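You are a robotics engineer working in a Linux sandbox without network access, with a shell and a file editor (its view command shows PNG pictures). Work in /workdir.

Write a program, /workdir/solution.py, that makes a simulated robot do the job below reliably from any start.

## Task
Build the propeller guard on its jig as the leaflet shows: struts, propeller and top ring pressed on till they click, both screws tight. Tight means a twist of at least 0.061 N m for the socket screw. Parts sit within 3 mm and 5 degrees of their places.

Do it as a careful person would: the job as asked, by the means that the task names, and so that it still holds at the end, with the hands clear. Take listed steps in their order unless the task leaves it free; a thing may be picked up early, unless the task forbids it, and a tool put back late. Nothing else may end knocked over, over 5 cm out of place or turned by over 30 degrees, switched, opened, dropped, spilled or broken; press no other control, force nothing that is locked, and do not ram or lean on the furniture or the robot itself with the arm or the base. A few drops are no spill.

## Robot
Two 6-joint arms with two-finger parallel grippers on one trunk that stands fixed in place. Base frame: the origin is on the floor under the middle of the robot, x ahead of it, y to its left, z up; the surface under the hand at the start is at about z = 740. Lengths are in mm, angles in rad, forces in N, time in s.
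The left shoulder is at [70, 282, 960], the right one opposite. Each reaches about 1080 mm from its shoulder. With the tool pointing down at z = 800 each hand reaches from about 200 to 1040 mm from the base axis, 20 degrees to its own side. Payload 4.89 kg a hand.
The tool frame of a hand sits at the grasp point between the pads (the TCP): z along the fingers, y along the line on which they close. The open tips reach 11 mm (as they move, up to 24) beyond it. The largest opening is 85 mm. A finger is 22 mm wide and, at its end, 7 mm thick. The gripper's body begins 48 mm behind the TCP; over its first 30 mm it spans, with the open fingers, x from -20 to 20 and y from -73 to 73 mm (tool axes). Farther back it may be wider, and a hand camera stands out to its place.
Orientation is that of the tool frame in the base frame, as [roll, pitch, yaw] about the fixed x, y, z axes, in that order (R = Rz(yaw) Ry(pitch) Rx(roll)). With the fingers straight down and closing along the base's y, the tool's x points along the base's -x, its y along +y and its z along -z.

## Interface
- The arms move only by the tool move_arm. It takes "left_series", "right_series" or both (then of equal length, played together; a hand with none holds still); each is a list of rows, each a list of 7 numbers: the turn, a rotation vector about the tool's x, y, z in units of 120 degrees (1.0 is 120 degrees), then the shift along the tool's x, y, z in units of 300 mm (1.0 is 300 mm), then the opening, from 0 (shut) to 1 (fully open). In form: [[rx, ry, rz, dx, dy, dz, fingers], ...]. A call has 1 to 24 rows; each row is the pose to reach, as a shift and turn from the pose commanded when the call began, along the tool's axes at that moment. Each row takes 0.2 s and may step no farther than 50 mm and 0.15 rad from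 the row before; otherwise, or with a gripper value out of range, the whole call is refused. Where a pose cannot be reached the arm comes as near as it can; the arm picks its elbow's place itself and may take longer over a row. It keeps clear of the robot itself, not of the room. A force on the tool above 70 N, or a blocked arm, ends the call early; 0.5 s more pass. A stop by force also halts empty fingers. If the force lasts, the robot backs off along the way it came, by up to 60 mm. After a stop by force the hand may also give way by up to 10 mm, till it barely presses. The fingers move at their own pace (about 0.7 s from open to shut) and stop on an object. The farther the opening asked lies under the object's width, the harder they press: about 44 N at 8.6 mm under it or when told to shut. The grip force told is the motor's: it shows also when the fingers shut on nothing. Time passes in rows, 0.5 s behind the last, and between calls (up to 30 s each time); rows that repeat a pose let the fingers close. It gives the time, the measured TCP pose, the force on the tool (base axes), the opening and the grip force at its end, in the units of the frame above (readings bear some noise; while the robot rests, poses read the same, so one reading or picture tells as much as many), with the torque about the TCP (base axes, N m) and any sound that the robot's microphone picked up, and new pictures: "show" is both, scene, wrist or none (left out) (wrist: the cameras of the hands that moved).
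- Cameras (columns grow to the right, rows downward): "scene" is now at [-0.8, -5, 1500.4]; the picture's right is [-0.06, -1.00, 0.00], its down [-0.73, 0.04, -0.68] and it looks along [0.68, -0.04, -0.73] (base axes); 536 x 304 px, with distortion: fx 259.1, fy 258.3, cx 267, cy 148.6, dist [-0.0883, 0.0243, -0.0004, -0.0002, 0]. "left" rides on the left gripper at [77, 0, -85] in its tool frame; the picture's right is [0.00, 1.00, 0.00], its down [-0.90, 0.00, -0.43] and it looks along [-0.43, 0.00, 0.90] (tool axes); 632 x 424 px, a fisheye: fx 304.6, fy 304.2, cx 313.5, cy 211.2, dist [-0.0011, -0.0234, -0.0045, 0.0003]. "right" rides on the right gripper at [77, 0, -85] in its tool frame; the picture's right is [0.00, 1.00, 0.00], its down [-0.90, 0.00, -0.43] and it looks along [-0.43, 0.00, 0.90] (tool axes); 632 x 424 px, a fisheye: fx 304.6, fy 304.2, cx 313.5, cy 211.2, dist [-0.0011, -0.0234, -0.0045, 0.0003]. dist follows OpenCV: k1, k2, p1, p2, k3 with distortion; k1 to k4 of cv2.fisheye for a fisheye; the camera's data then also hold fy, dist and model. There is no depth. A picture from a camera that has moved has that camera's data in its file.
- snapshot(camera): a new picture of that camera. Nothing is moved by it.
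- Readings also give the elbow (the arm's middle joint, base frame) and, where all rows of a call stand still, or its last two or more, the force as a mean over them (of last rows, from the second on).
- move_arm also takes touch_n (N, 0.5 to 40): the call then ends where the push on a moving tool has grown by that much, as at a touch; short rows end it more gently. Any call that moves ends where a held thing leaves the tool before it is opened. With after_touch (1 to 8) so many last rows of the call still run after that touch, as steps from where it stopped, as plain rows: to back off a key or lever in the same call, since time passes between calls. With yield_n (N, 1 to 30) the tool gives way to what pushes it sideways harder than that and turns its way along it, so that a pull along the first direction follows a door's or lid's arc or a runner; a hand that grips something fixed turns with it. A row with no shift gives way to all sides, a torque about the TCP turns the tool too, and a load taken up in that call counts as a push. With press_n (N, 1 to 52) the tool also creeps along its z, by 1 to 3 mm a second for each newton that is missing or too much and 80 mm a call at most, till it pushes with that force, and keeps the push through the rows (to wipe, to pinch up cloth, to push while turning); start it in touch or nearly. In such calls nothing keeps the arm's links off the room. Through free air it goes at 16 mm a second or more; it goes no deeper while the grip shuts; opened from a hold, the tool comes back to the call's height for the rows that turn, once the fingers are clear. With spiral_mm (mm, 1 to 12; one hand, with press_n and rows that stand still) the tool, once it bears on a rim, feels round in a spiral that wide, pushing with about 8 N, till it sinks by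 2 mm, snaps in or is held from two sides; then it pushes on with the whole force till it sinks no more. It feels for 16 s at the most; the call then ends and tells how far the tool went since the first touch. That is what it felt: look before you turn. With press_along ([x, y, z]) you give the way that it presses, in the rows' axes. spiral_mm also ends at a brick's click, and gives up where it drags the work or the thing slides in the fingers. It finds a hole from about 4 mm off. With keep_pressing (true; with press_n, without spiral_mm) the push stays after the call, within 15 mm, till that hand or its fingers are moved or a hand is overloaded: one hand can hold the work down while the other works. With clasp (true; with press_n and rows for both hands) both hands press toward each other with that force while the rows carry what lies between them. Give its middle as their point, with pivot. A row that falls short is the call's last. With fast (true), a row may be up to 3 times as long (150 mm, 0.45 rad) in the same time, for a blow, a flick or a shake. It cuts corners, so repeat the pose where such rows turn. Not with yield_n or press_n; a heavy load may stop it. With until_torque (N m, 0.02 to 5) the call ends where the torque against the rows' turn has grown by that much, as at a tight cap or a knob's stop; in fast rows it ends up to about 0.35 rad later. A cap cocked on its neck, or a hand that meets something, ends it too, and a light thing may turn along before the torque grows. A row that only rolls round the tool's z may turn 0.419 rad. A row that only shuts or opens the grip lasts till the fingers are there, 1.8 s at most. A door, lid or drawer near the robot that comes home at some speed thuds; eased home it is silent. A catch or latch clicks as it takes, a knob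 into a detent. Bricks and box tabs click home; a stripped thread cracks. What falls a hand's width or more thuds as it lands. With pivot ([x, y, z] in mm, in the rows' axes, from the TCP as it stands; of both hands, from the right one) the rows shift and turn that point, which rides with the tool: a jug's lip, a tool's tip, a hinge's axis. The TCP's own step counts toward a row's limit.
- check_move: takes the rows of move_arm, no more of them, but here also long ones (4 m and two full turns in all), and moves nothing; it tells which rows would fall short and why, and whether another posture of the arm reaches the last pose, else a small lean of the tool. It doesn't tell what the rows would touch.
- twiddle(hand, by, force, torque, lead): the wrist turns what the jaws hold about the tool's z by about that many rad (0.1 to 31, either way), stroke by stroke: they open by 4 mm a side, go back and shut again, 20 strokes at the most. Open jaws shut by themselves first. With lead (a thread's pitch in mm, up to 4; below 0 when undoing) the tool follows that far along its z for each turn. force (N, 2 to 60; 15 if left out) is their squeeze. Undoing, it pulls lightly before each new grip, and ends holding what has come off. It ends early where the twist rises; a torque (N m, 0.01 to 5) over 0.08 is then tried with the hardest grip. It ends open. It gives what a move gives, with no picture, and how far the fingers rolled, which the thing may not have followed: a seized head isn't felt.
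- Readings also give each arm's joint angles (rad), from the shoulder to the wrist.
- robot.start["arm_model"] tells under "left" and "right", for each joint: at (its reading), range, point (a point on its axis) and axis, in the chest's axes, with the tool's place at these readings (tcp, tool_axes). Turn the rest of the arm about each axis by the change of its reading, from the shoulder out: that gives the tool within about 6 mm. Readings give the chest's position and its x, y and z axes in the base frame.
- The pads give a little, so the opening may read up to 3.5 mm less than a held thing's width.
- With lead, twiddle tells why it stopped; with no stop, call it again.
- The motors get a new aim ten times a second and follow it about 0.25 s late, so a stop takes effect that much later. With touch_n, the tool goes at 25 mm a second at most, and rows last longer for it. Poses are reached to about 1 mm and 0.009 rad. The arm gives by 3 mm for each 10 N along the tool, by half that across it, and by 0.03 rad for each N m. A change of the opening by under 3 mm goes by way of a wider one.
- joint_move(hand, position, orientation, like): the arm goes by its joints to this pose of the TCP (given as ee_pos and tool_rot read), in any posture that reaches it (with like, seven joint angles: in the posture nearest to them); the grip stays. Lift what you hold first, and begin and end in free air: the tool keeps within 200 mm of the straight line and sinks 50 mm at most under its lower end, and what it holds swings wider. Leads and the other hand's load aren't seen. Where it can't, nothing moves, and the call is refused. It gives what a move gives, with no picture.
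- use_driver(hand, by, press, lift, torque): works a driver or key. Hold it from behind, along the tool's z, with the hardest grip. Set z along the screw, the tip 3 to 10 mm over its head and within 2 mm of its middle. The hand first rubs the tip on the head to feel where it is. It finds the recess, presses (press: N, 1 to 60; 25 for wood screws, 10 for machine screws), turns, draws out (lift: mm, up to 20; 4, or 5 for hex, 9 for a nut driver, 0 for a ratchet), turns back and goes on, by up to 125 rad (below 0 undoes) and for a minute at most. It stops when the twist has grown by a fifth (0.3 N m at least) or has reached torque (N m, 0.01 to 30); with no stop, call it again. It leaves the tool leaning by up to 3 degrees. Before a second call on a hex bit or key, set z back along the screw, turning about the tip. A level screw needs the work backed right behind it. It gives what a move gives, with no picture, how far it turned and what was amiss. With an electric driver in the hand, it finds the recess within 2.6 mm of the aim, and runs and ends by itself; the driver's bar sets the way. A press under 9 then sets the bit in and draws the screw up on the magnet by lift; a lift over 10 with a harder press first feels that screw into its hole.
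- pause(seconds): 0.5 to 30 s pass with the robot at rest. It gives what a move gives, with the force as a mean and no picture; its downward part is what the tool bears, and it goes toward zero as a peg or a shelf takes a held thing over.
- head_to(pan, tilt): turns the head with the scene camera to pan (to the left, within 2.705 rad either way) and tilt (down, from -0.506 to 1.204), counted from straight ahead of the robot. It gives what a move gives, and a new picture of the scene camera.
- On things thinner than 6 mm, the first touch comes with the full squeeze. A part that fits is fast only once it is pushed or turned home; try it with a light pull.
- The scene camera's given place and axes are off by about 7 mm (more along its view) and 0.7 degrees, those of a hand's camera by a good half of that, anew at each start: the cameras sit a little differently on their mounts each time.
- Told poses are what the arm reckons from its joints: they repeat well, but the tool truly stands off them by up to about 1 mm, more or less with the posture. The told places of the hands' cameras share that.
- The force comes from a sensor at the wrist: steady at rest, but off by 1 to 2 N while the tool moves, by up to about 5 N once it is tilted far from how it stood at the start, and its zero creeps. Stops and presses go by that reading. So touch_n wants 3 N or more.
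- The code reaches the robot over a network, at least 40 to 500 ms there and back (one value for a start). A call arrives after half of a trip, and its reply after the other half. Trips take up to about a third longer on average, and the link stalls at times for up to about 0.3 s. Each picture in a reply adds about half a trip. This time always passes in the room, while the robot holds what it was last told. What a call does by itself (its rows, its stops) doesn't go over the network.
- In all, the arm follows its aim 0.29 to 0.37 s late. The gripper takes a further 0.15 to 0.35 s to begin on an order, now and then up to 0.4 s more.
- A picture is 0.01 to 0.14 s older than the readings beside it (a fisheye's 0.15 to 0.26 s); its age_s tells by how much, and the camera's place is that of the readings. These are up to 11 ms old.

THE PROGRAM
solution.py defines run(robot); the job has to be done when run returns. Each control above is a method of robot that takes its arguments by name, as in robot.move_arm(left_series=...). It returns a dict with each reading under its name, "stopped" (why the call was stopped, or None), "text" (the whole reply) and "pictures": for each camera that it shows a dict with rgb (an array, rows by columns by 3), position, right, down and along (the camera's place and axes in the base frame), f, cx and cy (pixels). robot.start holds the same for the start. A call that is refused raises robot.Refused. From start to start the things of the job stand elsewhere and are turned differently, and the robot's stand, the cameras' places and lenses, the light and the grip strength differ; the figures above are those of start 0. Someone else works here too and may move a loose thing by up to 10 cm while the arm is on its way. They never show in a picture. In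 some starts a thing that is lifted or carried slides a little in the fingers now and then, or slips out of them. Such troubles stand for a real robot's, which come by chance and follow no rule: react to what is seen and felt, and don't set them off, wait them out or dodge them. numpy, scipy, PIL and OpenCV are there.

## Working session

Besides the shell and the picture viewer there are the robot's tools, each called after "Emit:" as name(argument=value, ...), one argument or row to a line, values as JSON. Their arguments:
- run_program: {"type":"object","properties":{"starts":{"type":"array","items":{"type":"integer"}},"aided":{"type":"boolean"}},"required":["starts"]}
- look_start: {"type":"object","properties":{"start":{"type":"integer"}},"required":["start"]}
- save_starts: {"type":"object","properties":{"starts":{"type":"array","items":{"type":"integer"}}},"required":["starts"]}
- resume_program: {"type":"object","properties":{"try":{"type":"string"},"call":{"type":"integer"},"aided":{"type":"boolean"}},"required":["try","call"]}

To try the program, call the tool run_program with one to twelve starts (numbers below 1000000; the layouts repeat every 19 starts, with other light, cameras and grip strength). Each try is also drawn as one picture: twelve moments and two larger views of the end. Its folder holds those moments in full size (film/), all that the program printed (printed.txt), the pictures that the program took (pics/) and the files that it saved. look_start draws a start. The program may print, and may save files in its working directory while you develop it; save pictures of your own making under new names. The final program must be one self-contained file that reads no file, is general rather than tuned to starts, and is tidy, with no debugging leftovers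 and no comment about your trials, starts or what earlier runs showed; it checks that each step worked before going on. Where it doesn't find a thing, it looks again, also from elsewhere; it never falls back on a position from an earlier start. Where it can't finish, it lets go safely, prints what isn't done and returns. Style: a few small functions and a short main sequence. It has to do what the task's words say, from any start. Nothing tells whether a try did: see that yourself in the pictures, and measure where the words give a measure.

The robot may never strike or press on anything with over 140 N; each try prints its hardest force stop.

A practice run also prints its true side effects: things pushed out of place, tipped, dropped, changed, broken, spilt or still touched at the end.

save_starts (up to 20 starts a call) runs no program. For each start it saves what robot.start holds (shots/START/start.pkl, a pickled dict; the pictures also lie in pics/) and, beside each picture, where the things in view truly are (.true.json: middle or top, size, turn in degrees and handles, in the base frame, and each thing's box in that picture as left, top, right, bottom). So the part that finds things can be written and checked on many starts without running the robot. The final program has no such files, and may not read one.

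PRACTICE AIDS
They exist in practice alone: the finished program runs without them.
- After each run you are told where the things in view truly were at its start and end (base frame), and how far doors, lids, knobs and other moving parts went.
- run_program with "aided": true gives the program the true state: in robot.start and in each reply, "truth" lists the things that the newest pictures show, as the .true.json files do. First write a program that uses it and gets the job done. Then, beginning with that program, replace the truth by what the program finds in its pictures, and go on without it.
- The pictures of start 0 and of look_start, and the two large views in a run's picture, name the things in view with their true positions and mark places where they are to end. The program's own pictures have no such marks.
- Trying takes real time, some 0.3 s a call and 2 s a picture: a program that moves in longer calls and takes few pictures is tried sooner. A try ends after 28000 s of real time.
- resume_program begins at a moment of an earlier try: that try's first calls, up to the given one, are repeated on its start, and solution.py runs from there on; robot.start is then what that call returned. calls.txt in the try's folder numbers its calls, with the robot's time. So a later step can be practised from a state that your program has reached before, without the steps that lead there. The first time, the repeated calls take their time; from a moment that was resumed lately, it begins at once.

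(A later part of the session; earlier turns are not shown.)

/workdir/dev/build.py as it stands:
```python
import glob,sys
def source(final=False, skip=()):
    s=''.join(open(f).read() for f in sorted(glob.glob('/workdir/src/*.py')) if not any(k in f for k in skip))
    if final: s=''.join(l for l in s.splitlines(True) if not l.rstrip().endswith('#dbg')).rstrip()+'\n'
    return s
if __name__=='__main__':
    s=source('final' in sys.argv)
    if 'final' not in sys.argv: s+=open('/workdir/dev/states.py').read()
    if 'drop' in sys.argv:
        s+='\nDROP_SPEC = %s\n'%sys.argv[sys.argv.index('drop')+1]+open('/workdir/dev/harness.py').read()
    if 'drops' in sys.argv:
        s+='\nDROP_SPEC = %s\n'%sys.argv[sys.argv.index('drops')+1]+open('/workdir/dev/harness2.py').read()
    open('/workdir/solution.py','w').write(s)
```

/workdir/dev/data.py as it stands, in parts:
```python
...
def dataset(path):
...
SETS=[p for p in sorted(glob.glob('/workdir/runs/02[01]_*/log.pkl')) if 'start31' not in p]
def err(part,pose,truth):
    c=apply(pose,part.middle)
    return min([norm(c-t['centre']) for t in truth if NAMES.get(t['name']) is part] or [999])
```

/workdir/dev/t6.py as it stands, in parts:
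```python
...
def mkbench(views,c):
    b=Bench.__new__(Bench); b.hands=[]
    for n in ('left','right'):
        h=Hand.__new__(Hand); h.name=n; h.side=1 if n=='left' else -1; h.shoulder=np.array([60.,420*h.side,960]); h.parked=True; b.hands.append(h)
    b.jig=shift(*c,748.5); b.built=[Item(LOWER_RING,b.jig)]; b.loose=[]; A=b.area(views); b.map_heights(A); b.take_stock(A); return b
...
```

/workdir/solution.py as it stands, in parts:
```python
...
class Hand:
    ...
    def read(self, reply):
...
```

```bash
cd /workdir; cat src/z_main.py; cat src/h_work.py
```

```text
# ---------------------------------------------------------------- the job

STRUT_PLACES = [shift(x, y, 3.5) for x, y in sorted(HOLES.tolist(), key=lambda hole: hole[1])]
SCREW_PLACES = [shift(29, 0, 56.5), shift(-29, 0, 56.5)]
STEPS = ([(STRUT, place) for place in STRUT_PLACES]
         + [(MIDDLE_RING, shift(z=42.5)), (TUBE, frame((0, -66, 56.5), (np.pi / 2, 0, 0))), (CLAMP, shift(z=57.5))]
         + [(SCREW, place) for place in SCREW_PLACES]
         + [(PROPELLER, frame((0, 0, 91.5), (0, 0, np.pi / 2))), (TOP_RING, shift(z=104.5))])
FITTINGS = [(f"fit the {part.name}", fit, count) for count, (part, _) in enumerate(STEPS, 1)]
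TASKS = [("find the parts", Bench.get_bearings), ("make room", make_room), *FITTINGS[:-2],
         *[("tighten the screw", tighten, place) for place in SCREW_PLACES], ("put the key back", return_key),
         *FITTINGS[-2:], ("press the top ring on", press_top_ring)]


def run(robot):
    bench, tasks = Bench(robot), list(TASKS)
    try:
        while tasks:
            persist(bench, *tasks[0][1:])
            tasks.pop(0)
    except Hopeless as reason:
        print(f"Giving up, as {reason}. Not done:", ", ".join(task[0] for task in tasks))
    with suppress(Trouble, robot.Refused):
        recover(bench)
        bench.use(None)


# ---------------------------------------------------------------- taking and placing

class Hold:
    """An item that a hand takes and carries. `inside` is its pose in the tool frame."""

    def __init__(self, bench, item, plan):
        self.bench, self.item, self.part, self.hand, self.grasp = bench, item, item.part, plan.hand, plan.grasp
        item.pose = item.pose @ spin(plan.turn)
        self.inside = self.as_taken = inv(plan.pick) @ item.pose
        self.target, bench.last_grasp = plan.target, plan.grasp
        note("plan", item.part.name, plan.hand.name, plan.cost, plan.grasp.point, plan.grasp.lean, np.degrees(tilt_of(plan.pick @ DOWN)), "aside" if plan.target is None else np.degrees(tilt_of(plan.target @ plan.grasp.tool @ DOWN)))  #dbg

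    def take(self):
        hand, item = self.hand, self.item
        tool = item.pose @ inv(self.inside)
        over = apply(item.pose, self.part.corners)[:, 2].max() - apply(tool, hand_points(self.grasp))[:, 2].min() + 12
        self.bench.use(hand)
        hand.opening = self.grasp.opening
        hand.travel(tool, TABLE + self.part.span(item.pose)[1] + 40)
        hand.descend(shift(z=over) @ tool)
        view = hand.look(shift(z=over) @ tool)
        pose, share = refine(self.part, item.pose, [view], (1, 1, 0.3, 0.004, 0.004, 0.02))
        log_fit("take", Item(self.part, pose), [view], share, (pose - item.pose)[:3, 3])  #dbg
        item.lost = True  # till it is safely in the hand
        if share < 0.3:
            raise Trouble(f"the {self.part.name} is not where it was")
        item.pose = self.origin = pose
        hand.descend(pose @ inv(self.inside))
        hand.settle(hand.aim)
        hand.fingers(0)
        note("grip", self.part.name, hand.width, hand.force, (inv(hand.aim) @ hand.pose)[:3, 3])  #dbg
        if not hand.grips(self.grasp):
            raise Trouble(f"the fingers missed the {self.part.name}")
        self.bench.loose.remove(item)
        hand.hold, hand.sounds, item.lost = self, "", False
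        hand.go(shift(z=20) @ hand.aim, step=8)
        way = self.bench.way_out(item)
        if way.any():
            hand.descend(shift(*way) @ hand.aim)
        return self

    def carry(self, target):
        """Brings the part over the target, clear of all that stands there."""
        tool, corners = target @ inv(self.inside), self.part.corners
        hang = max(pose[2, 3] - apply(pose @ self.inside, corners)[:, 2].min() for pose in (tool, self.hand.aim))
        below = self.bench.skyline(None)[cv2.dilate(self.bench.relief([Item(self.part, target)]), disc(6)) > 0].max()
        self.hover = max(TABLE + below + 12 - apply(target, corners)[:, 2].min(), 15)
        self.hand.travel(shift(z=self.hover) @ tool, CLEAR + hang)
        if self.hand.go(shift(z=self.hover) @ tool, step=5, touch_n=4):  # it has slid a long way down
            self.hover = (self.hand.aim - tool)[2, 3] + 15
            self.hand.go(shift(z=self.hover) @ tool, step=5)

    def measure(self, *views):
        """Finds how the part sits between the fingers; it may have slid down or swung round."""
        part, tool = self.part, views[0].tool
        if not self.hand.grips(self.grasp):
            raise Trouble(f"the {part.name} has slipped out")
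        if part is SCREW:  # it mirrors its surroundings and shows no outline between the fingers
            return
        start, pivot = tool @ self.as_taken, tool @ shift(*apply(self.as_taken, self.grasp.point))
        longest = min(fingertip(self.grasp.width) - apply(self.as_taken, part.corners)[:, 2].min(), 34)
        firm = (0.2, 0.4, 0.6, 0.002, 0.002, part.loose_turn)
        fits = [refine(part, shift(z=-slide) @ start, views, firm, pivot=pivot) for slide in np.arange(0, longest, 2.5)]
        pose, share = max(fits, key=lambda fit: fit[1] + 0.1 * (fit is fits[0]))
        swung, better = refine(part, pose, views, (1, 0.5, 3, 0.02, 0.1, 0.1), WIDE, pivot)
        if better > share + 0.3 and part not in (STRUT, KEY):
            pose, share = swung, better
        change = inv(pivot) @ pose @ inv(start) @ pivot  #dbg
        log_fit("held", Item(part, pose), views, share, fits[0][1], better, change[:3, 3], turn_of(change) * 1000)  #dbg
        if share > 0.3:
            self.inside = inv(tool) @ pose

    def gauge(self):
        """Measures how the key leans between the fingers, by its tip against the plain table where it was taken."""
        hand, place = self.hand, (*self.origin[:2, 3], HIGH)
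        hand.travel(hand.upright(place, 0.8), HIGH)
        first, second = (hand.look(hand.upright(place, twist)) for twist in (0.8, -0.8))
        second.pose = first.pose
        self.measure(first, second)
        pose, pivot = first.tool @ self.inside, first.tool @ shift(*apply(self.inside, self.grasp.point))
        pose, _ = refine(KEY_SHAFT, pose, [first, second], (0.01, 0.01, 0.01, 0.01, 0.03, 0.001), WIDE[1:], pivot,
                         KEY.at(pose)[1:])
        self.inside = self.as_taken = inv(first.tool) @ pose
        note("gauge", self.inside[:3, 3], apply(self.inside, KEY.middle), _)  #dbg

    def aim(self, target):
        """Looks at the part and at what it goes onto. Gives the tool pose that puts the part on the target."""
        view = self.hand.look(shift(z=self.hover) @ target @ inv(self.inside))
        self.measure(view)
        return self.bench.correction(view, self.part.at(view.tool @ self.inside)) @ target @ inv(self.inside)

    def slid(self):
        return (self.inside @ self.grasp.tool)[2, 3]

    def gap(self, target):
        return (self.hand.pose @ self.inside - target)[2, 3]

    def clicked(self):
        return "snap" in self.hand.sounds

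    def home(self):
        return self.clicked() if self.part.clicks else self.gap(self.target) <= self.part.drop

    def feel(self):
        """Feels round for the way down, as long as the part gets deeper by that."""
        part, gap = self.part, np.inf
        if not part.clicks:
            self.measure(self.hand.look())
        while not self.home() and part not in (KEY, TOP_RING) and self.gap(self.target) < gap - 5:
            gap = self.gap(self.target)
            self.hand.press(16 if part.clicks else 5, spiral_mm=2.5)
            note("pressed", self.gap(self.target), self.hand.force, self.hand.sounds, self.hand.reply["stopped"])  #dbg

    def seat(self):
        """Lowers the part into its place, and presses it on if it has to click."""
        hand = self.hand
        self.carry(self.target)
        for miss in MISSES if self.part is TOP_RING else MISSES[:6]:
            tool = shift(*miss) @ self.aim(self.target)
            if not self.clicked():
                hand.settle(shift(z=hand.aim[2, 3] - tool[2, 3]) @ tool)
                hand.go(shift(z=-3 - self.slid()) @ tool, step=3, hold=2, touch_n=4)
                note("touch", self.part.name, bool(hand.reply["stopped"]), self.gap(self.target), hand.force, hand.sounds)  #dbg
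            if not self.home():
                self.feel()
            if self.home():
                return self.release()
            hand.go(shift(z=self.hover) @ tool, step=5)
        raise Trouble(f"the {self.part.name} does not go in")

    def put_down(self, target):
        self.carry(target)
        self.hand.go(shift(z=-25) @ target @ inv(self.inside), step=2, touch_n=3)
        self.release()
        self.bench.loose.append(self.item)

    def release(self):
        hand = self.hand
        self.item.pose, hand.hold = hand.pose @ self.inside, None
        hand.unload()
        hand.fingers(self.grasp.opening)
        hand.go(hand.aim @ shift(z=-20) if self.part is PROPELLER else shift(z=20) @ hand.aim, step=8)
        hand.travel(hand.aim)


def recover(bench):
    """After a mishap: puts down what a hand still holds, notes where a lost part fell, and lifts the hands."""
    if bench.last_grasp:
        bench.last_grasp.cost += 1 if bench.last_grasp.exact else 3
    for hand in bench.hands:
        hold = hand.hold
        try:
            if hold and hand.grips(hold.grasp):
                usual = Item(hold.part, hold.origin).rests(hold.part.rests)
                hold.put_down(hold.origin if usual else Planner(bench, hold.item).resting_place(hold, hold.target))
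        except Trouble as trouble:
            print("While putting down:", trouble)
        if hand.hold:
            bench.loose.append(Item(hold.part, hand.pose @ hold.inside, lost=True))
        if not hand.parked:
            hand.hold = None
            hand.fingers(min(hand.width + 12, 85))
            hand.travel(hand.aim)


def sightings(bench, part, target):
    """The loose parts of this kind, one by one and freshly looked at; when none is left, it searches the table."""
    for aside in (0, 30, None):
        items = [item for item in bench.loose if item.part is part]
        items.sort(key=lambda item: (item.tries, not item.lost, item.rests(part.rests), item.middle()[1]))
        for item in items:
            item.tries += 1
            planner = Planner(bench, item)
            plan = not item.lost and (planner.direct(target) or planner.aside())
            if bench.inspect(plan.hand if plan else bench.handiest(item), item):
                yield item
        if aside is not None:
            bench.search_table(part, aside)


def rake(bench, item):
    """Rolls a lying item out of a tight spot, if the fingertips can get at it, and looks where it has got to."""
    plan = tilt_of(item.pose) > 1 and Planner(bench, item).rake()
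    note("rake", item.part.name, plan and (plan.cost, plan.pick[:3, 3], (plan.target - plan.pick)[:3, 3]))  #dbg
    if not plan:
        return False
    hand, way = plan.hand, (plan.target - plan.pick)[:3, 3]
    bench.use(hand)
    hand.opening = 0.0
    hand.travel(plan.pick)
    hand.descend(shift(z=8) @ plan.pick)
    hand.settle(hand.aim)
    hand.go(shift(z=-4) @ plan.pick, step=2, touch_n=3)
    hand.press(4, way)
    note("raked", (hand.pose - plan.target)[:3, 3], hand.force - hand.tare)  #dbg
    hand.travel(hand.aim)
    item.pose, item.lost = shift(*way / 2) @ item.pose, True
    return bench.inspect(hand, item)


def move_aside(bench, item, target=None):
    """Lays the item on a free spot, or rolls it toward one, and looks at it there. False if there is no room."""
    plan = Planner(bench, item).aside()
    if not plan:
        return rake(bench, item)
    hold = Hold(bench, item, plan)
    place = Planner(bench, item).resting_place(hold, target)
    hold.take().put_down(place)
    return bench.inspect(plan.hand, item)


def open_guard(bench, part):
    """Takes off the parts that merely lie in their places, to get at a part that may have fallen beneath them."""
    bench.loose = [item for item in bench.loose if item.part is not part or not bench.in_guard(item)]
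    while bench.last_is_loose():
        item = bench.built.pop()
        bench.loose.append(item)
        move_aside(bench, item, item.pose)
    bench.loose.append(Item(part, bench.jig, lost=True))


def fetch(bench, part, target):
    """Takes a part in such a way that it can go to the target; if need be, by way of a free place."""
    for item in sightings(bench, part, target):
        for _ in range(TRIES):
            plan = Planner(bench, item).direct(target)
            if plan:
                return Hold(bench, item, plan).take()
            if not move_aside(bench, item, target):
                break
    if bench.last_is_loose():
        open_guard(bench, part)
        raise Trouble(f"a {part.name} may have fallen into the guard")
    raise Hopeless(f"no {part.name} can be found and taken")


def clear_guard(bench):
    """After a fall: finds the part, gets it out of the guard, and sees whether the parts there still sit."""
    for item in [item for item in bench.loose if item.lost]:
        found = bench.inspect(bench.handiest(item), item) and len(bench.built) > 6
        for _ in range(TRIES):
            found = found and bench.in_guard(item) and move_aside(bench, item)
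    while bench.last_is_loose() and not bench.sits(bench.handiest(bench.built[-1]), bench.built[-1]):
        bench.loose.append(bench.built.pop())
        bench.loose[-1].lost = True


def persist(bench, step, *arguments):
    """Does a step, and does it anew after a mishap."""
    for attempt in range(TRIES):
        try:
            if attempt:
                recover(bench)
            if any(item.lost for item in bench.loose):
                clear_guard(bench)
            return step(bench, *arguments)
        except (Trouble, bench.robot.Refused) as trouble:
            print("Trying again:", trouble)
            note("TROUBLE", trouble)  #dbg
    raise Hopeless("too many mishaps")


def fit(bench, count):
    """Fits the parts in their order till so many are in, and checks each by its click or by sight."""
    while len(bench.built) <= count:
        part, place = STEPS[len(bench.built) - 1]
        hold = fetch(bench, part, bench.jig @ place)
        try:
            hold.seat()
        finally:
            if hold.clicked():
                hold.hand.hold = None
                bench.build_in(hold)
        if not hold.clicked():
            bench.check(hold)
            bench.build_in(hold)


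def make_room(bench):
    """Moves the parts aside that could hardly be taken any more once those before them are built in."""
    for item in [item for item in bench.loose if item.part is not KEY and norm(item.middle() - bench.jig[:3, 3]) < 260]:
        earlier = list(takewhile(lambda step: step[0] is not item.part, STEPS))
        now = Planner(bench, item).aside()
        later = Planner(bench, item, [Item(part, bench.jig @ place) for part, place in earlier]).aside()
        if now and (not later or later.cost > now.cost + 3) and bench.inspect(now.hand, item):
            move_aside(bench, item, bench.jig @ STEPS[len(earlier)][1])


# ---------------------------------------------------------------- the key and the top ring

def hold_key(bench):
    hold = next((hand.hold for hand in bench.hands if hand.hold), None)
    if hold is None:
        hold = fetch(bench, KEY, bench.holder)
        hold.gauge()
    return hold


def return_key(bench):
    hold = hold_key(bench)
    hold.seat()
    bench.check(hold)
    bench.loose.append(Item(KEY, hold.target))


def draw_out(hand, idle):
    """Takes the twist off the key and lifts it out of the screw's head, with a wiggle so that it does not stick."""
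    start = hand.aim @ spin(-0.1)
    for miss in MISSES[1:6] / 2:
        wiggle = [shift(*miss[:2], 1.5 * k) @ start @ spin(0.05 * (-1) ** k) for k in range(8)]
        hand.play([start] + wiggle + [shift(z=12) @ start] * 3)
        note("   out", hand.force - hand.tare, hand.torque - idle)  #dbg
        if hand.load() > -1.8:
            return
        hand.go(start, step=3)
        start = start @ spin(np.clip(idle - hand.torque, -0.08, 0.08))
    hand.hold = None
    raise Hopeless("the key sticks in the screw")


def turn_key(hold, key, start, end, **options):
    """Turns the key about its shaft under a light push. The angles count from the pose `key`."""
    key = shift(z=(hold.hand.aim @ hold.inside - key)[2, 3]) @ key
    angles = np.r_[np.linspace(start, end, int((end - start) / 0.14) + 2)[1:], end, end]
    return hold.hand.play([key @ spin(-angle) @ inv(hold.inside) for angle in angles], press_n=4, **options)


def stroke(hold, head):
    """Sets the key on the head and turns it by five sixths. Gives whether it sank in and the lasting twist it met."""
    hand = hold.hand
    key = head @ spin(hand.posture(head @ inv(hold.inside))[2] + STROKE / 2)
    if norm((hand.aim @ hold.inside - head)[:2, 3]) > 10:
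        hold.carry(key)
    hold.hover = 10
    key = hold.aim(key) @ hold.inside
    hand.settle(shift(z=hold.hover) @ key @ inv(hold.inside))
    idle, angle, twist = hand.torque, 0.0, 0.0
    on_head = hand.go(shift(z=-9) @ key @ inv(hold.inside), step=2, hold=2, touch_n=3)
    touch = -hold.gap(head)
    while on_head and twist < TIGHT and angle < STROKE and turn_key(hold, key, angle, STROKE, until_torque=0.1):
        angle = hand.posture(hand.aim)[2] + STROKE / 2 + 0.12
        turn_key(hold, key, angle - 0.12, angle)
        twist = hand.torque - idle
        note("   confirm", angle, twist, hold.gap(head))  #dbg
    hand.aim[2, 3] = hand.pose[2, 3] - GIVE * hand.load()
    depth = -hold.gap(head)
    note("  stroke touch", touch, "end", depth, "twist", hand.torque - idle, "F", hand.force - hand.tare, "q6", hand.posture(hand.pose)[2], "slid", hold.slid(), hand.sounds)  #dbg
    draw_out(hand, idle)
    return touch < 6.5 and depth > min(touch + 1.5, 5), twist


def tighten(bench, place):
    """Turns one screw till it is tight. Where the key does not sink into the head, it tries beside that spot."""
    head, offsets, misses = bench.jig @ place @ shift(z=21), np.r_[MISSES[1:6], MISSES[1:]], 0
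    for _ in range(26):
        hold = hold_key(bench)
        if hold.grasp.lean or hold.slid() > 9:
            return_key(bench)
            continue
        sank, twist = stroke(hold, shift(*offsets[misses % len(offsets)]) @ head)
        if twist > TIGHT:
            return
        misses += not sank
        if not sank and misses % 5 == 0:
            hold.gauge()
    raise Trouble("a screw does not get tight")


def press_top_ring(bench):
    """Presses the caps down with shut fingers, crosswise, till the ring clicks."""
    hand = min(bench.hands, key=lambda hand: hand.parked)
    for force, hole in product((20, 28, 36), HOLES[[0, 3, 1, 4, 2, 5]]):
        if "snap" in hand.sounds:
            return
        hand.opening = 0.0
        tool = hand.poking(apply(bench.built[-1].pose, (*hole, 13)))
        hand.travel(tool)
        hand.settle(shift(z=12) @ tool)
        hand.go(shift(z=-4) @ tool, step=3, touch_n=4)
        first = (hand.pose - tool)[2, 3]  #dbg
        hand.press(force)
        note("cap", hole, first, (hand.pose - tool)[2, 3], hand.force, hand.sounds)  #dbg
        hand.travel(hand.aim)
    raise Trouble("the top ring does not click")
```

```bash
cd /workdir; cat src/f_bench.py; cat src/e_hand.py
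```

```text
# ---------------------------------------------------------------- the bench and what lies on it

@dataclass(eq=False)
class Item:
    part: Part
    pose: np.ndarray
    lost: bool = False
    tries: int = 0

    def middle(self):
        return apply(self.pose, self.part.middle)

    def pieces(self):
        return self.part.at(self.pose)

    def rests(self, ways, slack=0.1):
        """Whether it stands or lies on the table in one of these ways."""
        tilt, height = tilt_of(self.pose), self.pose[2, 3] - TABLE
        return any(abs(tilt - tilt_of(way)) + abs(height - way[2, 3]) / 50 < slack for way in ways)


def find_jig(robot):
    """Rough pose of the lower ring, from the head camera."""
    for pan in (0.0, 0.3, -0.3):
        view = View(robot.head_to(pan=pan, tilt=0.82)["pictures"]["scene"])
        score, poses = next(Area([view], (400, -450), (1000, 450), 4).search(LOWER_RING))
        if score > 0.4:
            return poses[0]
    raise Trouble("the jig is nowhere to be seen")


def calibrate(hand, rough):
    """Looks at the lower ring from all sides, to find both the ring and the true mount of the hand's camera."""
    hand.travel(hand.upright((*rough[:2, 3], HIGH), -2.7))
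    stands = ((-2.6, 190, 0), (-1.3, 200, 45), (0, 160, -45), (1.3, 170, 45), (2.6, 200, -45))
    views = [hand.look(hand.within_reach(hand.upright((*rough[:2, 3], TABLE + height), twist) @ shift(y=aside)))
             for twist, height, aside in stands]
    ring = next(Area(views, rough[:2, 3] - 200, rough[:2, 3] + 200, 4).search(LOWER_RING))[1][0]

    def poses(x):
        return ring @ shift(*x[:2]) @ spin(x[2]), [view.tool @ hand.mount @ frame(x[3:6], x[6:]) for view in views]

    x, shares = fit_edges(LOWER_RING, views, poses, np.repeat((10, 0.1, 8, 0.01), (2, 1, 3, 3)), (14, 10, 7, 5, 3, 2))
    note("calibrate", hand.name, poses(x)[0][:3, 3], x[2] * 1000, np.array(shares))  #dbg
    if np.median(shares) < 0.7:
        raise Trouble("the lower ring does not show clearly")
    ring, cameras = poses(x)
    for view, camera in zip(views, cameras):
        view.pose = camera
    hand.mount = hand.mount @ frame(x[3:6], x[6:])
    return ring, views


def variants(part, pose, views):
    """The poses that a hint may stand for, each with the doubt in its lean and a bonus for being likely."""
    if Item(part, pose).rests(part.rests, 1e-6):
        return [(pose, part.wobble, 0)]
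    pose = swing_key(pose, views) if part is KEY else pose
    poses = [pose, pose @ frame(2 * part.middle, (np.pi, 0, 0))][:1 + (part in (STRUT, SCREW))]
    levels = [level for level in (0, 8) if abs(part.span(pose)[0] - level) < 12]
    nudged = [shift(*nudge) @ pose for nudge in 3 * np.r_[np.eye(3), -np.eye(3)] if part in (TUBE, CLAMP, PROPELLER)]
    return ([(pose, 0.15, 0) for pose in poses + nudged]
            + [(part.laid(pose, level), 0.01, 0.1) for pose in poses for level in levels])


def sunk(part, pose, jig):
    """Whether the part would stick in the table or in the jig's wood."""
    corners = apply(inv(jig) @ pose, part.corners)
    floor = np.where(norm(corners[:, :2], axis=1) < 110, -4, TABLE - jig[2, 3] - 1.2 - 0.01 * part.radius)
    return (corners[:, 2] < floor).any()


def likeness(part, pose, colour, share):
    """How sure a find is, by its colours and by the share of its outline that fits."""
    if part is PROPELLER or part is CLAMP and tilt_of(pose) > 2:  # too many other things are as pale
        return share ** 3
    return max(colour, share * (part is TUBE)) ** 2 * share


def identify(area, part, count, hints, built):
    """The likeliest of the hinted places of such parts in the area, each with how sure it is."""
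    found, least = [], 0.12 if part is PROPELLER else 0.25
    for score, pose in ((score, pose) for score, poses in hints if score > least for pose in poses):
        middle, fits = apply(pose, [part.middle]), []
        roof = [piece for item in built for piece in item.pieces() if piece[:, 2].min() > middle[0, 2] + 10]
        views = sorted((view for view in area.views if view.index(view.project(middle))[2][0]),
                       key=lambda view: norm(view.pose[:3, 3] - middle))[:4]
        for (start, wobble, bonus), reaches in product(variants(part, pose, views) if views else (),
                                                       [FINE, WIDE][:1 + (score > 0.6)]):
            pose, share = refine(part, start, views, (3, 3, 30 * wobble, wobble, wobble, 0.1), reaches, others=roof)
            fits += [(share + bonus, share, pose)] * (not sunk(part, pose, built[0].pose))
        if fits:
            _, share, pose = max(fits, key=lambda fit: fit[0])
            pose = rolled_level(pose) if part.turns > 20 and tilt_of(pose) > 0.5 else pose
            pose = cradle_outward(pose, area.views) if part is MIDDLE_RING else pose
            pose = right_side_up(pose, views) if part is PROPELLER and abs(pose[2, 2]) > 0.7 else pose
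            found.append((likeness(part, pose, score, share), Item(part, pose)))
            log_fit("identify", found[-1][1], views, score, share)  #dbg
    found.sort(key=lambda pair: -pair[0])
    return [(sureness, item) for k, (sureness, item) in enumerate(found)
            if all(norm(item.middle() - better.middle()) > 20 for _, better in found[:k])][:count]


def shows(item, views):
    """Whether the views show the item in its place. A screw's head also has to hide the dark hole in the clamp."""
    if item.part is SCREW:
        pose, share = refine(SCREW_HEAD, item.pose, views, (1, 1, 0.3, 0.01, 0.01, 0.01))
        hole, plate = (apply(item.pose, circle(radius, 13, 12)) for radius in (1.2, 6.3))
        share += 0.3 * min(max(view.brightness(hole) / view.brightness(plate) for view in views), 1) - 0.22
    else:
        fits = [refine(item.part, item.pose, views, (2, 2, 2, 0.03, 0.03, 0.05), reaches) for reaches in (FINE, WIDE)]
        pose, share = fits[int(fits[1][1] > fits[0][1] + 0.1)]
    log_fit("shows", Item(item.part, pose), views, share, (pose - item.pose)[:3, 3], turn_of(inv(item.pose) @ pose) * 1000)  #dbg
    return share > 0.3 and norm(apply(pose, item.part.middle) - item.middle()) < (6 if item.part is KEY else 2.8)


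def disc(radius):
    return cv2.getStructuringElement(cv2.MORPH_ELLIPSE, (2 * round(radius / CELL) + 1,) * 2)


class Bench:
    """Knows the jig, the parts on it (`built`), the parts about it (`loose`) and how high all else stands."""

    def __init__(self, robot):
        self.robot, self.hands = robot, [Hand(robot, "left"), Hand(robot, "right")]
        self.loose, self.built, self.last_grasp = [], [], None

    def use(self, hand):
        for other in self.hands:
            if other is not hand:
                other.park()

    def handiest(self, item):
        """The hand that is best placed to look at the item."""
        hand = min(self.hands, key=lambda hand: norm(hand.shoulder - item.middle()) + 150 * hand.parked)
        self.use(hand)
        return hand

    def in_guard(self, item):
        return norm((item.middle() - self.jig[:3, 3])[:2]) < 145

    def last_is_loose(self):
        """Whether the part that was built in last can simply be lifted off again."""
        return 7 < len(self.built) < 12

    def build_in(self, hold):
        self.built.append(Item(hold.part, hold.target))
        if sum(item.part is hold.part for item in self.built) == KIT[hold.part]:
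            self.loose = [item for item in self.loose if item.part is not hold.part]

    def get_bearings(self):
        self.use(None)
        self.jig, views = find_jig(self.robot), []
        for hand in self.hands:
            self.use(hand)
            self.jig, seen = calibrate(hand, self.jig)
            views += seen + self.sweep(hand, 0)
        self.loose, self.built = [], [Item(LOWER_RING, self.jig)]
        area = self.area(views)
        self.map_heights(area)
        self.take_stock(area)
        key = next((item for item in self.loose if item.part is KEY), None)
        if key is None:
            raise Trouble("the key is nowhere to be seen")
        self.holder = shift(*key.pose[:2, 3], TABLE + 5) @ spin(turn_of(key.pose)[2])

    def sweep(self, hand, aside):
        """Pictures of the hand's own half of the table."""
        self.use(hand)
        spots = ((30, 130), (-150, 110), (-260, 220), (-260, 370), (-130, 460), (30, 430), (0, 280), (150, 220))
        places = self.jig[:2, 3] + np.add(spots, aside) * (1, hand.side)
        poses = [hand.within_reach(shift(*place, HIGH) @ DOWN) for place in places]
        hand.travel(poses[0])
        return [hand.look(pose) for pose in poses]

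    def area(self, views):
        return Area(views, self.jig[:2, 3] - (290, 620), self.jig[:2, 3] + (340, 620), CELL)

    def items(self, without):
        return [item for item in self.loose + self.built if item is not without and not item.lost]

    def known(self, without):
        """The colour and the shape of the jig's wood and of each item."""
        wood_screws = [apply(self.jig, rod(3, -1, 1, x, y)) for x, y, _ in apply(spin(-np.pi / 4), circle(60, 0, 3))]
        return [(WARM, [apply(self.jig, rod(117, -8, 0))]), (METAL, wood_screws),
                *((item.part.marks[0][0], item.pieces()) for item in self.items(without))]

    def search_table(self, part, aside):
        """Looks over the whole table for the parts of this kind that are not built in yet."""
        self.loose = [item for item in self.loose if item.part is not part]
        area = self.area([view.without(self.known(None)) for hand in self.hands for view in self.sweep(hand, aside)])
        missing = KIT[part] - sum(item.part is part for item in self.built)
        hints = [*area.search(part, 2 * missing + 3, part.rests),
                 *area.search(part, 2 * missing + 3, part.fallen, self.within(area, self.skyline(None)) > 2)]
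        found = identify(area, part, missing + 1, hints, self.built)
        self.loose += [item for sureness, item in found if sureness > 0.05]
        self.loose.append(Item(part, self.jig, lost=True))

    def map_heights(self, area):
        """Heights of all that stands on the table. Wide things, like the leaflet, are taken to lean back."""
        self.grid, self.heights = area.grid, np.full(area.grid.shape[:2], 300, np.float32)
        self.carve(area.views)
        self.table = np.zeros(self.heights.shape, np.uint8)
        cv2.fillConvexPoly(self.table, cv2.convexHull(cv2.findNonZero(np.uint8(self.heights == 0))), 1)
        self.table = cv2.erode(self.table, disc(30))
        self.heights *= self.table
        solid, ahead = self.heights > 0, self.grid[..., 0]
        depth = ahead - np.maximum.accumulate(np.where(solid, 0, ahead), 0)
        wide = cv2.dilate(cv2.erode(np.uint8(solid), disc(20)), disc(40)) > 0
        self.heights[wide] = np.minimum(self.heights, 5 + 2 * depth)[wide]
        self.heights[self.radii() < 120] = self.jig[2, 3] - TABLE

    def take_stock(self, area):
        """Finds the loose parts and takes them out of the map of heights."""
        for part, count in KIT.items():
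            taken = (cv2.dilate(self.relief(self.loose), disc(8)) > 0) & (count > 1)
            found = identify(area, part, count + 2, area.search(part, 2 * count + 3), self.built)
            self.loose += [item for sureness, item in found
                           if sureness > 0.08 and not taken[tuple(self.cells(item.middle()[None])[0])]][:count]
        for item in self.loose:
            self.clear_under(item)

    def clear_under(self, item):
        low, high = item.part.span(item.pose)
        under = (cv2.dilate(self.relief([item]), disc(3 + 0.12 * high)) > 0) & (self.radii() > 120)
        self.heights[under] = np.minimum(self.heights[under], low if low > 3 else 0)

    def carve(self, views):
        """Lowers each cell's height to the level at which some view sees the bare table through it."""
        spots, heights = self.grid.reshape(-1, 2), self.heights.reshape(-1)
        for view, level in product(views, np.r_[0:30:2, 30:120:10, 120:300:30]):
            cells = np.flatnonzero(heights > level)
            row, column, seen = view.index(view.project(np.c_[spots[cells], np.full(len(cells), TABLE + level)]))
            heights[cells[seen & (view.colours[row, column, GREEN] > 0.9)]] = level

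    def radii(self):
        """How far each cell lies from the middle of the jig."""
        return norm(self.grid - self.jig[:2, 3], axis=2)

    def cells(self, points):
        cells = np.rint((points[:, :2] - self.grid[0, 0]) / CELL)
        return np.clip(cells, 0, np.array(self.heights.shape) - 1).astype(np.int32)

    def relief(self, items):
        """Heights of these items over the table, cell by cell."""
        heights = np.zeros_like(self.heights)
        for piece in sorted((piece for item in items for piece in item.pieces()), key=lambda piece: piece[:, 2].max()):
            cv2.fillConvexPoly(heights, cv2.convexHull(self.cells(piece)[:, ::-1].copy()), piece[:, 2].max() - TABLE)
        return heights

    def skyline(self, without):
        return np.maximum(self.heights, self.relief(self.items(without)))

    def way_out(self, item):
        """The level move that draws the item from under the parts that are built in over it."""
        roof, away = self.relief(self.built[7:]), (item.middle() - self.jig[:3, 3]) * (1, 1, 0)
        for distance in range(0, 90, 15):
            way = away * distance / max(norm(away), 1)
            heights = self.relief([Item(item.part, shift(*way) @ item.pose)])
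            if not ((heights > 0) & (roof > heights + 20)).any():
                return way
        return np.zeros(3)

    def inspect(self, hand, item):
        """Takes a close look at the item. If it does not show, or if it fell, looks from more sides and round about."""
        self.use(hand)
        part, spot, views, hand.opening = item.part, item.middle()[:2], [], 85.0
        plain = not item.lost and item.rests(part.rests + part.fallen, 0.3 if part is PROPELLER else 0.1)
        height = LOW + 0.4 * part.radius * (not plain)
        for twists, reach in (((-0.9, 0.9), 20), ((2.4, -2.4), 130)):
            poses = [hand.upright((*spot, height + reach / 5), twist) for twist in twists]
            hand.travel(poses[0], height)
            views += [hand.look(pose) for pose in poses]
            found = (plain or reach > 20) and self.spot(item, views, reach)
            if found:
                item.pose, item.lost = found.pose, False
                self.loose = [other for other in self.loose if other is item or other.part is not part or KIT[part] > 1]
                self.carve(views)
                if item.rests(part.rests):
                    self.clear_under(item)
                return True
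        self.loose = [other for other in self.loose if other is not item]
        note("inspect failed", item.part.name, item.middle())  #dbg
        return False

    def spot(self, item, views, reach):
        """What these views show of the item within this reach of where it is believed to be."""
        log_bench(self, item, views, reach)  #dbg
        part, spot, known = item.part, item.middle()[:2], self.known(item)
        others, half = [other for other in self.items(item) if other.part is part], reach + part.radius
        area = Area([view.without(known) for view in views], spot - half, spot + half, CELL)
        fallen = reach == 20 and item.rests(part.fallen)
        hints = list(area.search(part, 3, part.fallen if fallen else part.rests))
        hints += area.search(part, 2, part.fallen) if part is SCREW and not fallen else []
        least = 0.22 if reach == 20 else 0.45 if part is SCREW else 0.3
        if reach > 20:
            fixtures = self.within(area, cv2.dilate(self.heights * (self.radii() > 120), disc(2)))
            for looks in [part, OVERTURNED_CLAMP][:1 + (part is CLAMP)]:
                hints += area.rummage(looks, 4, fixtures, self.within(area, self.skyline(item)))
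            if part is PROPELLER:
                taken = (fixtures > 2) | (self.within(area, self.table) == 0)
                hints += [*area.search(part, 3, part.fallen, taken), *area.search(PROPELLER_ON_EDGE, 3, taken=taken)]
        for sureness, found in identify(area, part, 3, hints, self.built):
            note("   spot", part.name, found.middle(), np.degrees(tilt_of(found.pose)), sureness, len(views))  #dbg
            if (sureness > least and norm(found.middle()[:2] - spot) < 1.2 * reach
                    and all(norm(other.middle() - found.middle()) > 12 for other in others)):
                return found

    def within(self, area, heights):
        return heights[tuple(self.cells(area.grid.reshape(-1, 2)).T)].reshape(area.grid.shape[:2])

    def correction(self, view, clutter=()):
        """The move that takes the jig from where it is believed to be to where this view shows it."""
        anchor = self.built[0 if len(self.built) < 8 else 7]
        others = [piece for item in self.built if item is not anchor for piece in item.pieces()] + list(clutter)
        pose, share = refine(anchor.part, anchor.pose, [view], (0.5, 0.5, 0.1, 0.001, 0.001, 0.005), others=others)
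        log_fit("anchor", Item(anchor.part, pose), [view], share, (pose - anchor.pose)[:3, 3], turn_of(pose @ inv(anchor.pose)) * 1000)  #dbg
        return pose @ inv(anchor.pose) if share > 0.4 else np.eye(4)

    def sits(self, hand, item):
        """Whether the item is seen to be where it was put; in doubt, it looks from two more sides."""
        hand.opening = 85.0
        for twists in (sorted((-0.9, 0.9), key=lambda twist: abs(twist - hand.posture(hand.aim)[2])), (0, 1.8)):
            poses = [hand.upright((*item.middle()[:2], LOW), twist) for twist in twists]
            hand.travel(poses[0])
            if shows(item, [hand.look(pose) for pose in poses]):
                return True
        return False

    def check(self, hold):
        """Makes sure that the item which was just let go sits on its target."""
        if not self.sits(hold.hand, Item(hold.part, hold.target)):
            self.loose.append(Item(hold.part, hold.target, lost=True))
            raise Trouble(f"the {hold.part.name} does not sit right")


# ---------------------------------------------------------------- arms

class Hand:
    """One arm with its gripper and camera. `aim` is the pose last commanded, `pose` the one measured."""

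    def __init__(self, robot, name):
        self.robot, self.name, self.side = robot, name, 1 if name == "left" else -1
        self.shoulder = np.array([60.0, 420.0 * self.side, 960.0])
        self.opening, self.sounds, self.parked, self.hold = 85.0, "", False, None
        self.read(robot.start)
        self.aim, self.tare = self.pose, self.force
        self.mount = inv(self.pose) @ camera_pose(robot.start["pictures"][name])

    def read(self, reply):
        self.reply = reply
        self.pose = shift(*reply[self.name + "_ee_pos"])
        self.pose[:3, :3] = Rotation.from_euler("xyz", reply[self.name + "_tool_rot"]).as_matrix()
        self.force = np.array(reply[self.name + "_wrist_force"])
        self.torque = reply[self.name + "_wrist_torque"][2]
        self.width = reply[self.name + "_gripper_width"]
        self.sounds += "".join(line for line in reply.get("text", "").splitlines() if line.startswith("heard"))

    def posture(self, pose):
        """Heading of the arm, stretch from shoulder to wrist, and twist of the last joint at this pose."""
        wrist = apply(pose, (0, 0, -242)) - self.shoulder
        heading = np.arctan2(wrist[1], wrist[0]) + self.side * np.arcsin(134 / max(norm(wrist[:2]), 135))
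        across = np.array([-np.sin(heading), np.cos(heading), 0])
        link = np.cross(across, pose[:3, 2])
        link /= norm(link)
        joint = wrist + 100 * link
        return heading, norm(joint - across * (joint @ across)), np.arctan2(-link @ pose[:3, 1], link @ pose[:3, 0])

    def reaches(self, pose):
        _, stretch, twist = self.posture(pose)
        return 280 < stretch < 806 and abs(twist) < 2.85

    def within_reach(self, pose):
        """The pose, drawn toward the shoulder as far as needed."""
        back = (self.shoulder - pose[:3, 3]) * (1, 1, 0)
        while self.posture(pose)[1] > 795:
            pose = shift(*back * 5 / norm(back)) @ pose
        return pose

    def upright(self, place, twist=0.0):
        """The pose at this place with the fingers straight down and the last joint at this twist."""
        place = self.within_reach(shift(*place) @ DOWN)
        return place @ spin(twist - self.posture(place)[2])

    def poking(self, point):
        """The pose with the shut fingertips on this point, leaning no more than the reach calls for."""
        across = np.cross(point - self.shoulder, (0, 0, 1))
        facing = shift(*-self.upright(point)[:3, 3]) @ self.upright(point) @ shift(z=-fingertip(0))
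        poses = [frame(point, across * lean / norm(across)) @ facing for lean in np.arange(0, 0.6, 0.05)]
        return next((pose for pose in poses if self.reaches(raised(pose, LOW))), poses[-1])

    def coordinates(self, pose):
        """Place, lean and yaw of a pose; the yaw is counted within the range of the last joint."""
        axis = np.cross((0, 0, -1), pose[:3, 2])
        lean = axis * np.arccos(np.clip(-pose[2, 2], -1, 1)) / max(norm(axis), 1e-9)
        heading, _, twist = self.posture(pose)
        yaw = turn_of(frame(turn=-lean) @ pose @ DOWN)[2]
        return np.r_[pose[:3, 3], lean[:2], yaw + 2 * np.pi * round((heading - twist - yaw) / (2 * np.pi))]

    def path(self, goal, step):
        start, end = self.coordinates(self.aim), self.coordinates(goal)
        way = end - start
        count = int(max(norm(way[:3]) / step, (norm(way[3:5]) + abs(way[5])) / 0.14)) + 1
        return [frame(c[:3], (c[3], c[4], 0)) @ spin(c[5]) @ DOWN for c in np.linspace(start, end, count + 1)[1:]]

    def play(self, poses, show=None, **options):
        """Runs through the poses. True if the touch, push or twist asked for ended the move."""
        self.parked = False
        while poses:
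            batch, poses = poses[:22], poses[22:]
            steps = [inv(self.aim) @ pose for pose in batch]
            rows = [[*turn_of(s) * 1.5 / np.pi, *s[:3, 3] / 300, min(self.opening / 85, 1.0)] for s in steps]
            if show and not poses:
                options["show"] = show
            self.read(self.robot.move_arm(**{self.name + "_series": rows}, **options))
            self.aim, stopped = batch[-1], self.reply["stopped"]
            if stopped: note("stopped:", stopped[:150]) if "as was asked" not in stopped else None  #dbg
            if stopped:
                self.aim = self.pose
                if options.keys() - {"show"} and "left the tool" not in stopped:
                    return True
                raise Trouble(stopped)
            if "press_n" not in options and norm((self.pose - self.aim)[:3, 3]) > 20:
                note("OFF", self.pose[:3, 3], self.aim[:3, 3], self.reply["text"][:300])  #dbg
                self.aim = shift(z=-GIVE * self.load()) @ self.pose
                raise Trouble("the arm falls short")
        return False

    def go(self, goal, step=45.0, hold=0, **options):
        return self.play(self.path(goal, step) + [goal] * hold, **options)

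    def travel(self, goal, height=LOW):
        """Straight up, across at this height or more, and on to a point at LOW or more over the goal."""
        if self.aim[2, 3] < LOW - 1:
            self.go(raised(self.aim, LOW), step=25)
        for pose in (raised(self.aim, height), raised(goal, height)):
            if pose[2, 3] > LOW + 1 and not np.allclose(pose, self.aim, atol=1):
                self.go(self.within_reach(pose))
        self.go(raised(goal, LOW))

    def descend(self, goal):
        if self.go(goal, step=5, touch_n=7):
            raise Trouble("something is in the way")

    def press(self, force, way=(0, 0, 0), **options):
        """Pushes straight down with this force, and meanwhile slides this way."""
        poses = [shift(*place) @ self.aim for place in np.linspace((0, 0, 0), way, 22 if any(way) else 8)]
        self.play(poses, press_n=force, press_along=list(-self.aim[2, :3]), **options)
        self.aim = shift(z=-GIVE * self.load()) @ self.pose

    def load(self):
        """Upward force on the tool, beyond what it read when last at rest in free air."""
        return self.force[2] - self.tare[2]

    def unload(self):
        if self.load() > 2:
            self.go(shift(z=GIVE * (self.load() - 1)) @ self.aim)

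    def grips(self, grasp):
        return self.opening == 0 and -4.5 < self.width - grasp.width < 2.5 + 0.1 * grasp.width

    def fingers(self, opening):
        self.opening = opening
        self.play([self.aim] * 5)

    def settle(self, goal, **options):
        """Moves through free air, comes to rest and trims the dead reckoning by the measured pose."""
        self.go(goal, hold=6, **options)
        self.tare, error = self.force, inv(self.aim) @ self.pose
        gain = 1.0 if norm(error[:3, 3]) > 1.5 or norm(turn_of(error)) > 0.015 else 0.3
        self.aim = self.aim @ frame(gain * error[:3, 3], gain * turn_of(error))

    def look(self, goal=None):
        """A picture from this pose in free air, or from where the tool stands."""
        if goal is None:
            self.play([self.aim] * 3, show="wrist")
        else:
            self.settle(goal, show="wrist")
        log_view(self)  #dbg
        return View(self.reply["pictures"][self.name], self)

    def park(self):
        if not self.parked:
            self.travel(self.upright((470, 570 * self.side, 1050)), HIGH)
            self.parked = True
```

```bash
cd /workdir/dev; python build.py; cat off.py | head -60; cat t6.py | head -60; timeout 400 python t8.py 043_start111 92 2>&1 | tail -15
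```

```text
import sys,os; sys.path.insert(0,'/workdir/dev')
from build import source
from logs import load
from types import SimpleNamespace as NS
open('/tmp/sol_mod.py','w').write(source()); sys.path.insert(0,'/tmp')
from sol_mod import *
def mkview(d,mount=None):
    v=View(d,NS(pose=d['pose'],mount=d['mount'] if mount is None else mount,width=d['width'])); v.d=d; return v
def overlay(view,pieces,size=400,gamma=0.8,others=(),pad=15):
    P,uv,nr=view.outline(pieces,view.cover(others))
    allp=view.project(np.concatenate(pieces)); h,w=view.blind.shape
    x0,y0=np.clip(allp.min(0)-pad,0,[w-20,h-20]).astype(int); x1,y1=np.clip(allp.max(0)+pad,20,[w,h]).astype(int)
    im=(255*(view.d['rgb'][y0:y1,x0:x1]/255.)**gamma).astype(np.uint8); sc=size/max(im.shape[:2])
    im=cv2.resize(im,None,fx=sc,fy=sc,interpolation=cv2.INTER_CUBIC)
    for u in uv: cv2.circle(im,tuple(np.round(((u-[x0,y0]+0.5)*sc-0.5)*8).astype(int)),7,(255,0,0),-1,cv2.LINE_AA,3)
    return im
def tile(ims,out='/tmp/m.png',cols=4):
    h=max(i.shape[0] for i in ims);w=max(i.shape[1] for i in ims)
    W=np.zeros((h*((len(ims)+cols-1)//cols),w*cols,3),np.uint8)
    for k,i in enumerate(ims): W[(k//cols)*h:(k//cols)*h+i.shape[0],(k%cols)*w:(k%cols)*w+i.shape[1]]=i
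    cv2.imwrite(out,W[...,::-1])
from data import *
import sol_mod as S, os
os.chdir('/tmp')
def mkbench(views,c):
    b=Bench.__new__(Bench); b.hands=[]
    for n in ('left','right'):
        h=Hand.__new__(Hand); h.name=n; h.side=1 if n=='left' else -1; h.shoulder=np.array([60.,420*h.side,960]); h.parked=True; b.hands.append(h)
    b.jig=shift(*c,748.5); b.built=[Item(LOWER_RING,b.jig)]; b.loose=[]; A=b.area(views); b.map_heights(A); b.take_stock(A); return b
if __name__=='__main__':
  for p in SETS+['/workdir/runs/025_start22/log.pkl']:
    views,c,truth=dataset(p); views=views[:26]; t=time.time(); b=mkbench(views,c)
    print(p[-20:-8],'t%.0f'%(time.time()-t),'errs',[int(err(i.part,i.pose,truth)) for i in b.loose]); out=[]; t=time.time()
    for item in [item for item in b.loose if item.part is not KEY and norm(item.middle() - b.jig[:3, 3]) < 260]:
        earlier = list(takewhile(lambda step: step[0] is not item.part, STEPS))
        now = Planner(b, item).aside(); later = Planner(b, item, [Item(part, b.jig @ place) for part, place in earlier]).aside()
        out.append('%s %s/%s'%(item.part.name[:5],now and round(now.cost,1),later and round(later.cost,1)))
    print('  ',' | '.join(out),'t%.0f'%(time.time()-t))
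== 92 hex key [ 884. -322.  957.] 130
   spot hex key [ 865.72 -319.54  824.11] 24.95 0.55 4
   true ([866.0, -319.0, 824.0], 25) t 5.1
   aside (np.float64(2.4), (0, 0, 95), 0.0)
```

```bash
cd /workdir; diff dev/src_ctx9_a/f_bench.py src/f_bench.py | head -220; diff dev/src_ctx9_a/e_hand.py src/e_hand.py
```

```text
20c20,21
<         return any(abs(tilt_of(self.pose) - tilt_of(way)) + abs((self.pose - way)[2, 3] - TABLE) / 50 < slack for way in ways)
---
>         tilt, height = tilt_of(self.pose), self.pose[2, 3] - TABLE
>         return any(abs(tilt - tilt_of(way)) + abs(height - way[2, 3]) / 50 < slack for way in ways)
35a37
>     stands = ((-2.6, 190, 0), (-1.3, 200, 45), (0, 160, -45), (1.3, 170, 45), (2.6, 200, -45))
37c39
<              for twist, height, aside in ((-2.6, 190, 0), (-1.3, 200, 45), (0, 160, -45), (1.3, 170, 45), (2.6, 200, -45))]
---
>              for twist, height, aside in stands]
95a98
>             pose = right_side_up(pose, views) if part is PROPELLER and abs(pose[2, 2]) > 0.7 else pose
144a148,152
>     def build_in(self, hold):
>         self.built.append(Item(hold.part, hold.target))
>         if sum(item.part is hold.part for item in self.built) == KIT[hold.part]:
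>             self.loose = [item for item in self.loose if item.part is not hold.part]
> 
164,165c172,174
<         spots = np.array([(30, 130), (-150, 110), (-260, 220), (-260, 370), (-130, 460), (30, 430), (0, 280), (150, 220)]) + aside
<         poses = [hand.within_reach(shift(*self.jig[:2, 3] + spot * (1, hand.side), HIGH) @ DOWN) for spot in spots]
---
>         spots = ((30, 130), (-150, 110), (-260, 220), (-260, 370), (-130, 460), (30, 430), (0, 280), (150, 220))
>         places = self.jig[:2, 3] + np.add(spots, aside) * (1, hand.side)
>         poses = [hand.within_reach(shift(*place, HIGH) @ DOWN) for place in places]
171a181,183
>     def items(self, without):
>         return [item for item in self.loose + self.built if item is not without and not item.lost]
> 
174d185
<         items = [item for item in self.loose + self.built if item is not without and not item.lost]
177c188
<                 *((item.part.marks[0][0], item.pieces()) for item in items)]
---
>                 *((item.part.marks[0][0], item.pieces()) for item in self.items(without))]
186c197,198
<         self.loose += [item for sureness, item in identify(area, part, missing + 1, hints, self.built) if sureness > 0.05]
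---
>         found = identify(area, part, missing + 1, hints, self.built)
>         self.loose += [item for sureness, item in found if sureness > 0.05]
201c213
<         self.heights[norm(self.grid - self.jig[:2, 3], axis=2) < 120] = self.jig[2, 3] - TABLE
---
>         self.heights[self.radii() < 120] = self.jig[2, 3] - TABLE
206c218
<             crowded = cv2.dilate(self.relief(self.loose), disc(8)) > 0
---
>             taken = (cv2.dilate(self.relief(self.loose), disc(8)) > 0) & (count > 1)
209c221
<                            if sureness > 0.08 and not (count > 1 and crowded[tuple(self.cells(item.middle()[None])[0])])][:count]
---
>                            if sureness > 0.08 and not taken[tuple(self.cells(item.middle()[None])[0])]][:count]
215,216c227
<         under = cv2.dilate(self.relief([item]), disc(3 + 0.12 * high)) > 0
<         under &= norm(self.grid - self.jig[:2, 3], axis=2) > 120
---
>         under = (cv2.dilate(self.relief([item]), disc(3 + 0.12 * high)) > 0) & (self.radii() > 120)
226a238,241
>     def radii(self):
>         """How far each cell lies from the middle of the jig."""
>         return norm(self.grid - self.jig[:2, 3], axis=2)
> 
228c243,244
<         return np.clip(np.rint((points[:, :2] - self.grid[0, 0]) / CELL), 0, np.array(self.heights.shape) - 1).astype(np.int32)
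---
>         cells = np.rint((points[:, :2] - self.grid[0, 0]) / CELL)
>         return np.clip(cells, 0, np.array(self.heights.shape) - 1).astype(np.int32)
238c254
<         return np.maximum(self.heights, self.relief([item for item in self.loose + self.built if item is not without and not item.lost]))
---
>         return np.maximum(self.heights, self.relief(self.items(without)))
276,277c292,293
<         others = [other for other in self.loose + self.built if other is not item and other.part is part and not other.lost]
<         area = Area([view.without(known) for view in views], spot - reach - part.radius, spot + reach + part.radius, CELL)
---
>         others, half = [other for other in self.items(item) if other.part is part], reach + part.radius
>         area = Area([view.without(known) for view in views], spot - half, spot + half, CELL)
283c299
<             fixtures = self.within(area, cv2.dilate(self.heights * (norm(self.grid - self.jig[:2, 3], axis=2) > 120), disc(2)))
---
>             fixtures = self.within(area, cv2.dilate(self.heights * (self.radii() > 120), disc(2)))
286c302,304
<             hints += area.search(part, 4, part.fallen, fixtures > 2) if part is PROPELLER else []
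---
>             if part is PROPELLER:
>                 taken = (fixtures > 2) | (self.within(area, self.table) == 0)
>                 hints += [*area.search(part, 3, part.fallen, taken), *area.search(PROPELLER_ON_EDGE, 3, taken=taken)]
91c91
<                 self.aim = self.pose
---
>                 self.aim = shift(z=-GIVE * self.load()) @ self.pose
113,114c113,114
<         places = np.linspace((0, 0, 0), way, 22 if any(way) else 8)
<         self.play([shift(*place) @ self.aim for place in places], press_n=force, press_along=list(-self.aim[2, :3]), **options)
---
>         poses = [shift(*place) @ self.aim for place in np.linspace((0, 0, 0), way, 22 if any(way) else 8)]
>         self.play(poses, press_n=force, press_along=list(-self.aim[2, :3]), **options)
```

```bash
cd /workdir/dev; cat > /tmp/x.py <<'E'
from t6 import *
p=SETS[0]
views,c,truth=dataset(p); views=views[:26]; t=time.time(); b=mkbench(views,c)
print(p,'t%.0f'%(time.time()-t),[(i.part.name,int(err(i.part,i.pose,truth))) for i in b.loose])
E
timeout 300 python - < /tmp/x.py; python build.py final; cd ..; python -c "
import ast;ast.parse(open('solution.py').read())"; grep -c dbg solution.py; python -m pyflakes solution.py; md5sum solution.py; cp solution.py dev/final_a.py; free -g; nproc
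```

```text
/workdir/runs/020_start20/log.pkl t38 [('middle ring', 3), ('tube', 0), ('motor clamp', 0), ('hex key', 1), ('propeller', 0), ('top ring', 0), ('strut', 0), ('strut', 0), ('strut', 0), ('strut', 0), ('strut', 0), ('strut', 0), ('screw', 0), ('screw', 0)]
0
ff45d9047669ac74120fb11388dec9cf  solution.py
               total        used        free      shared  buff/cache   available
Mem:               3           0           3           0           0           3
Swap:              0           0           0
2
python3.13: No module named pyflakes
```

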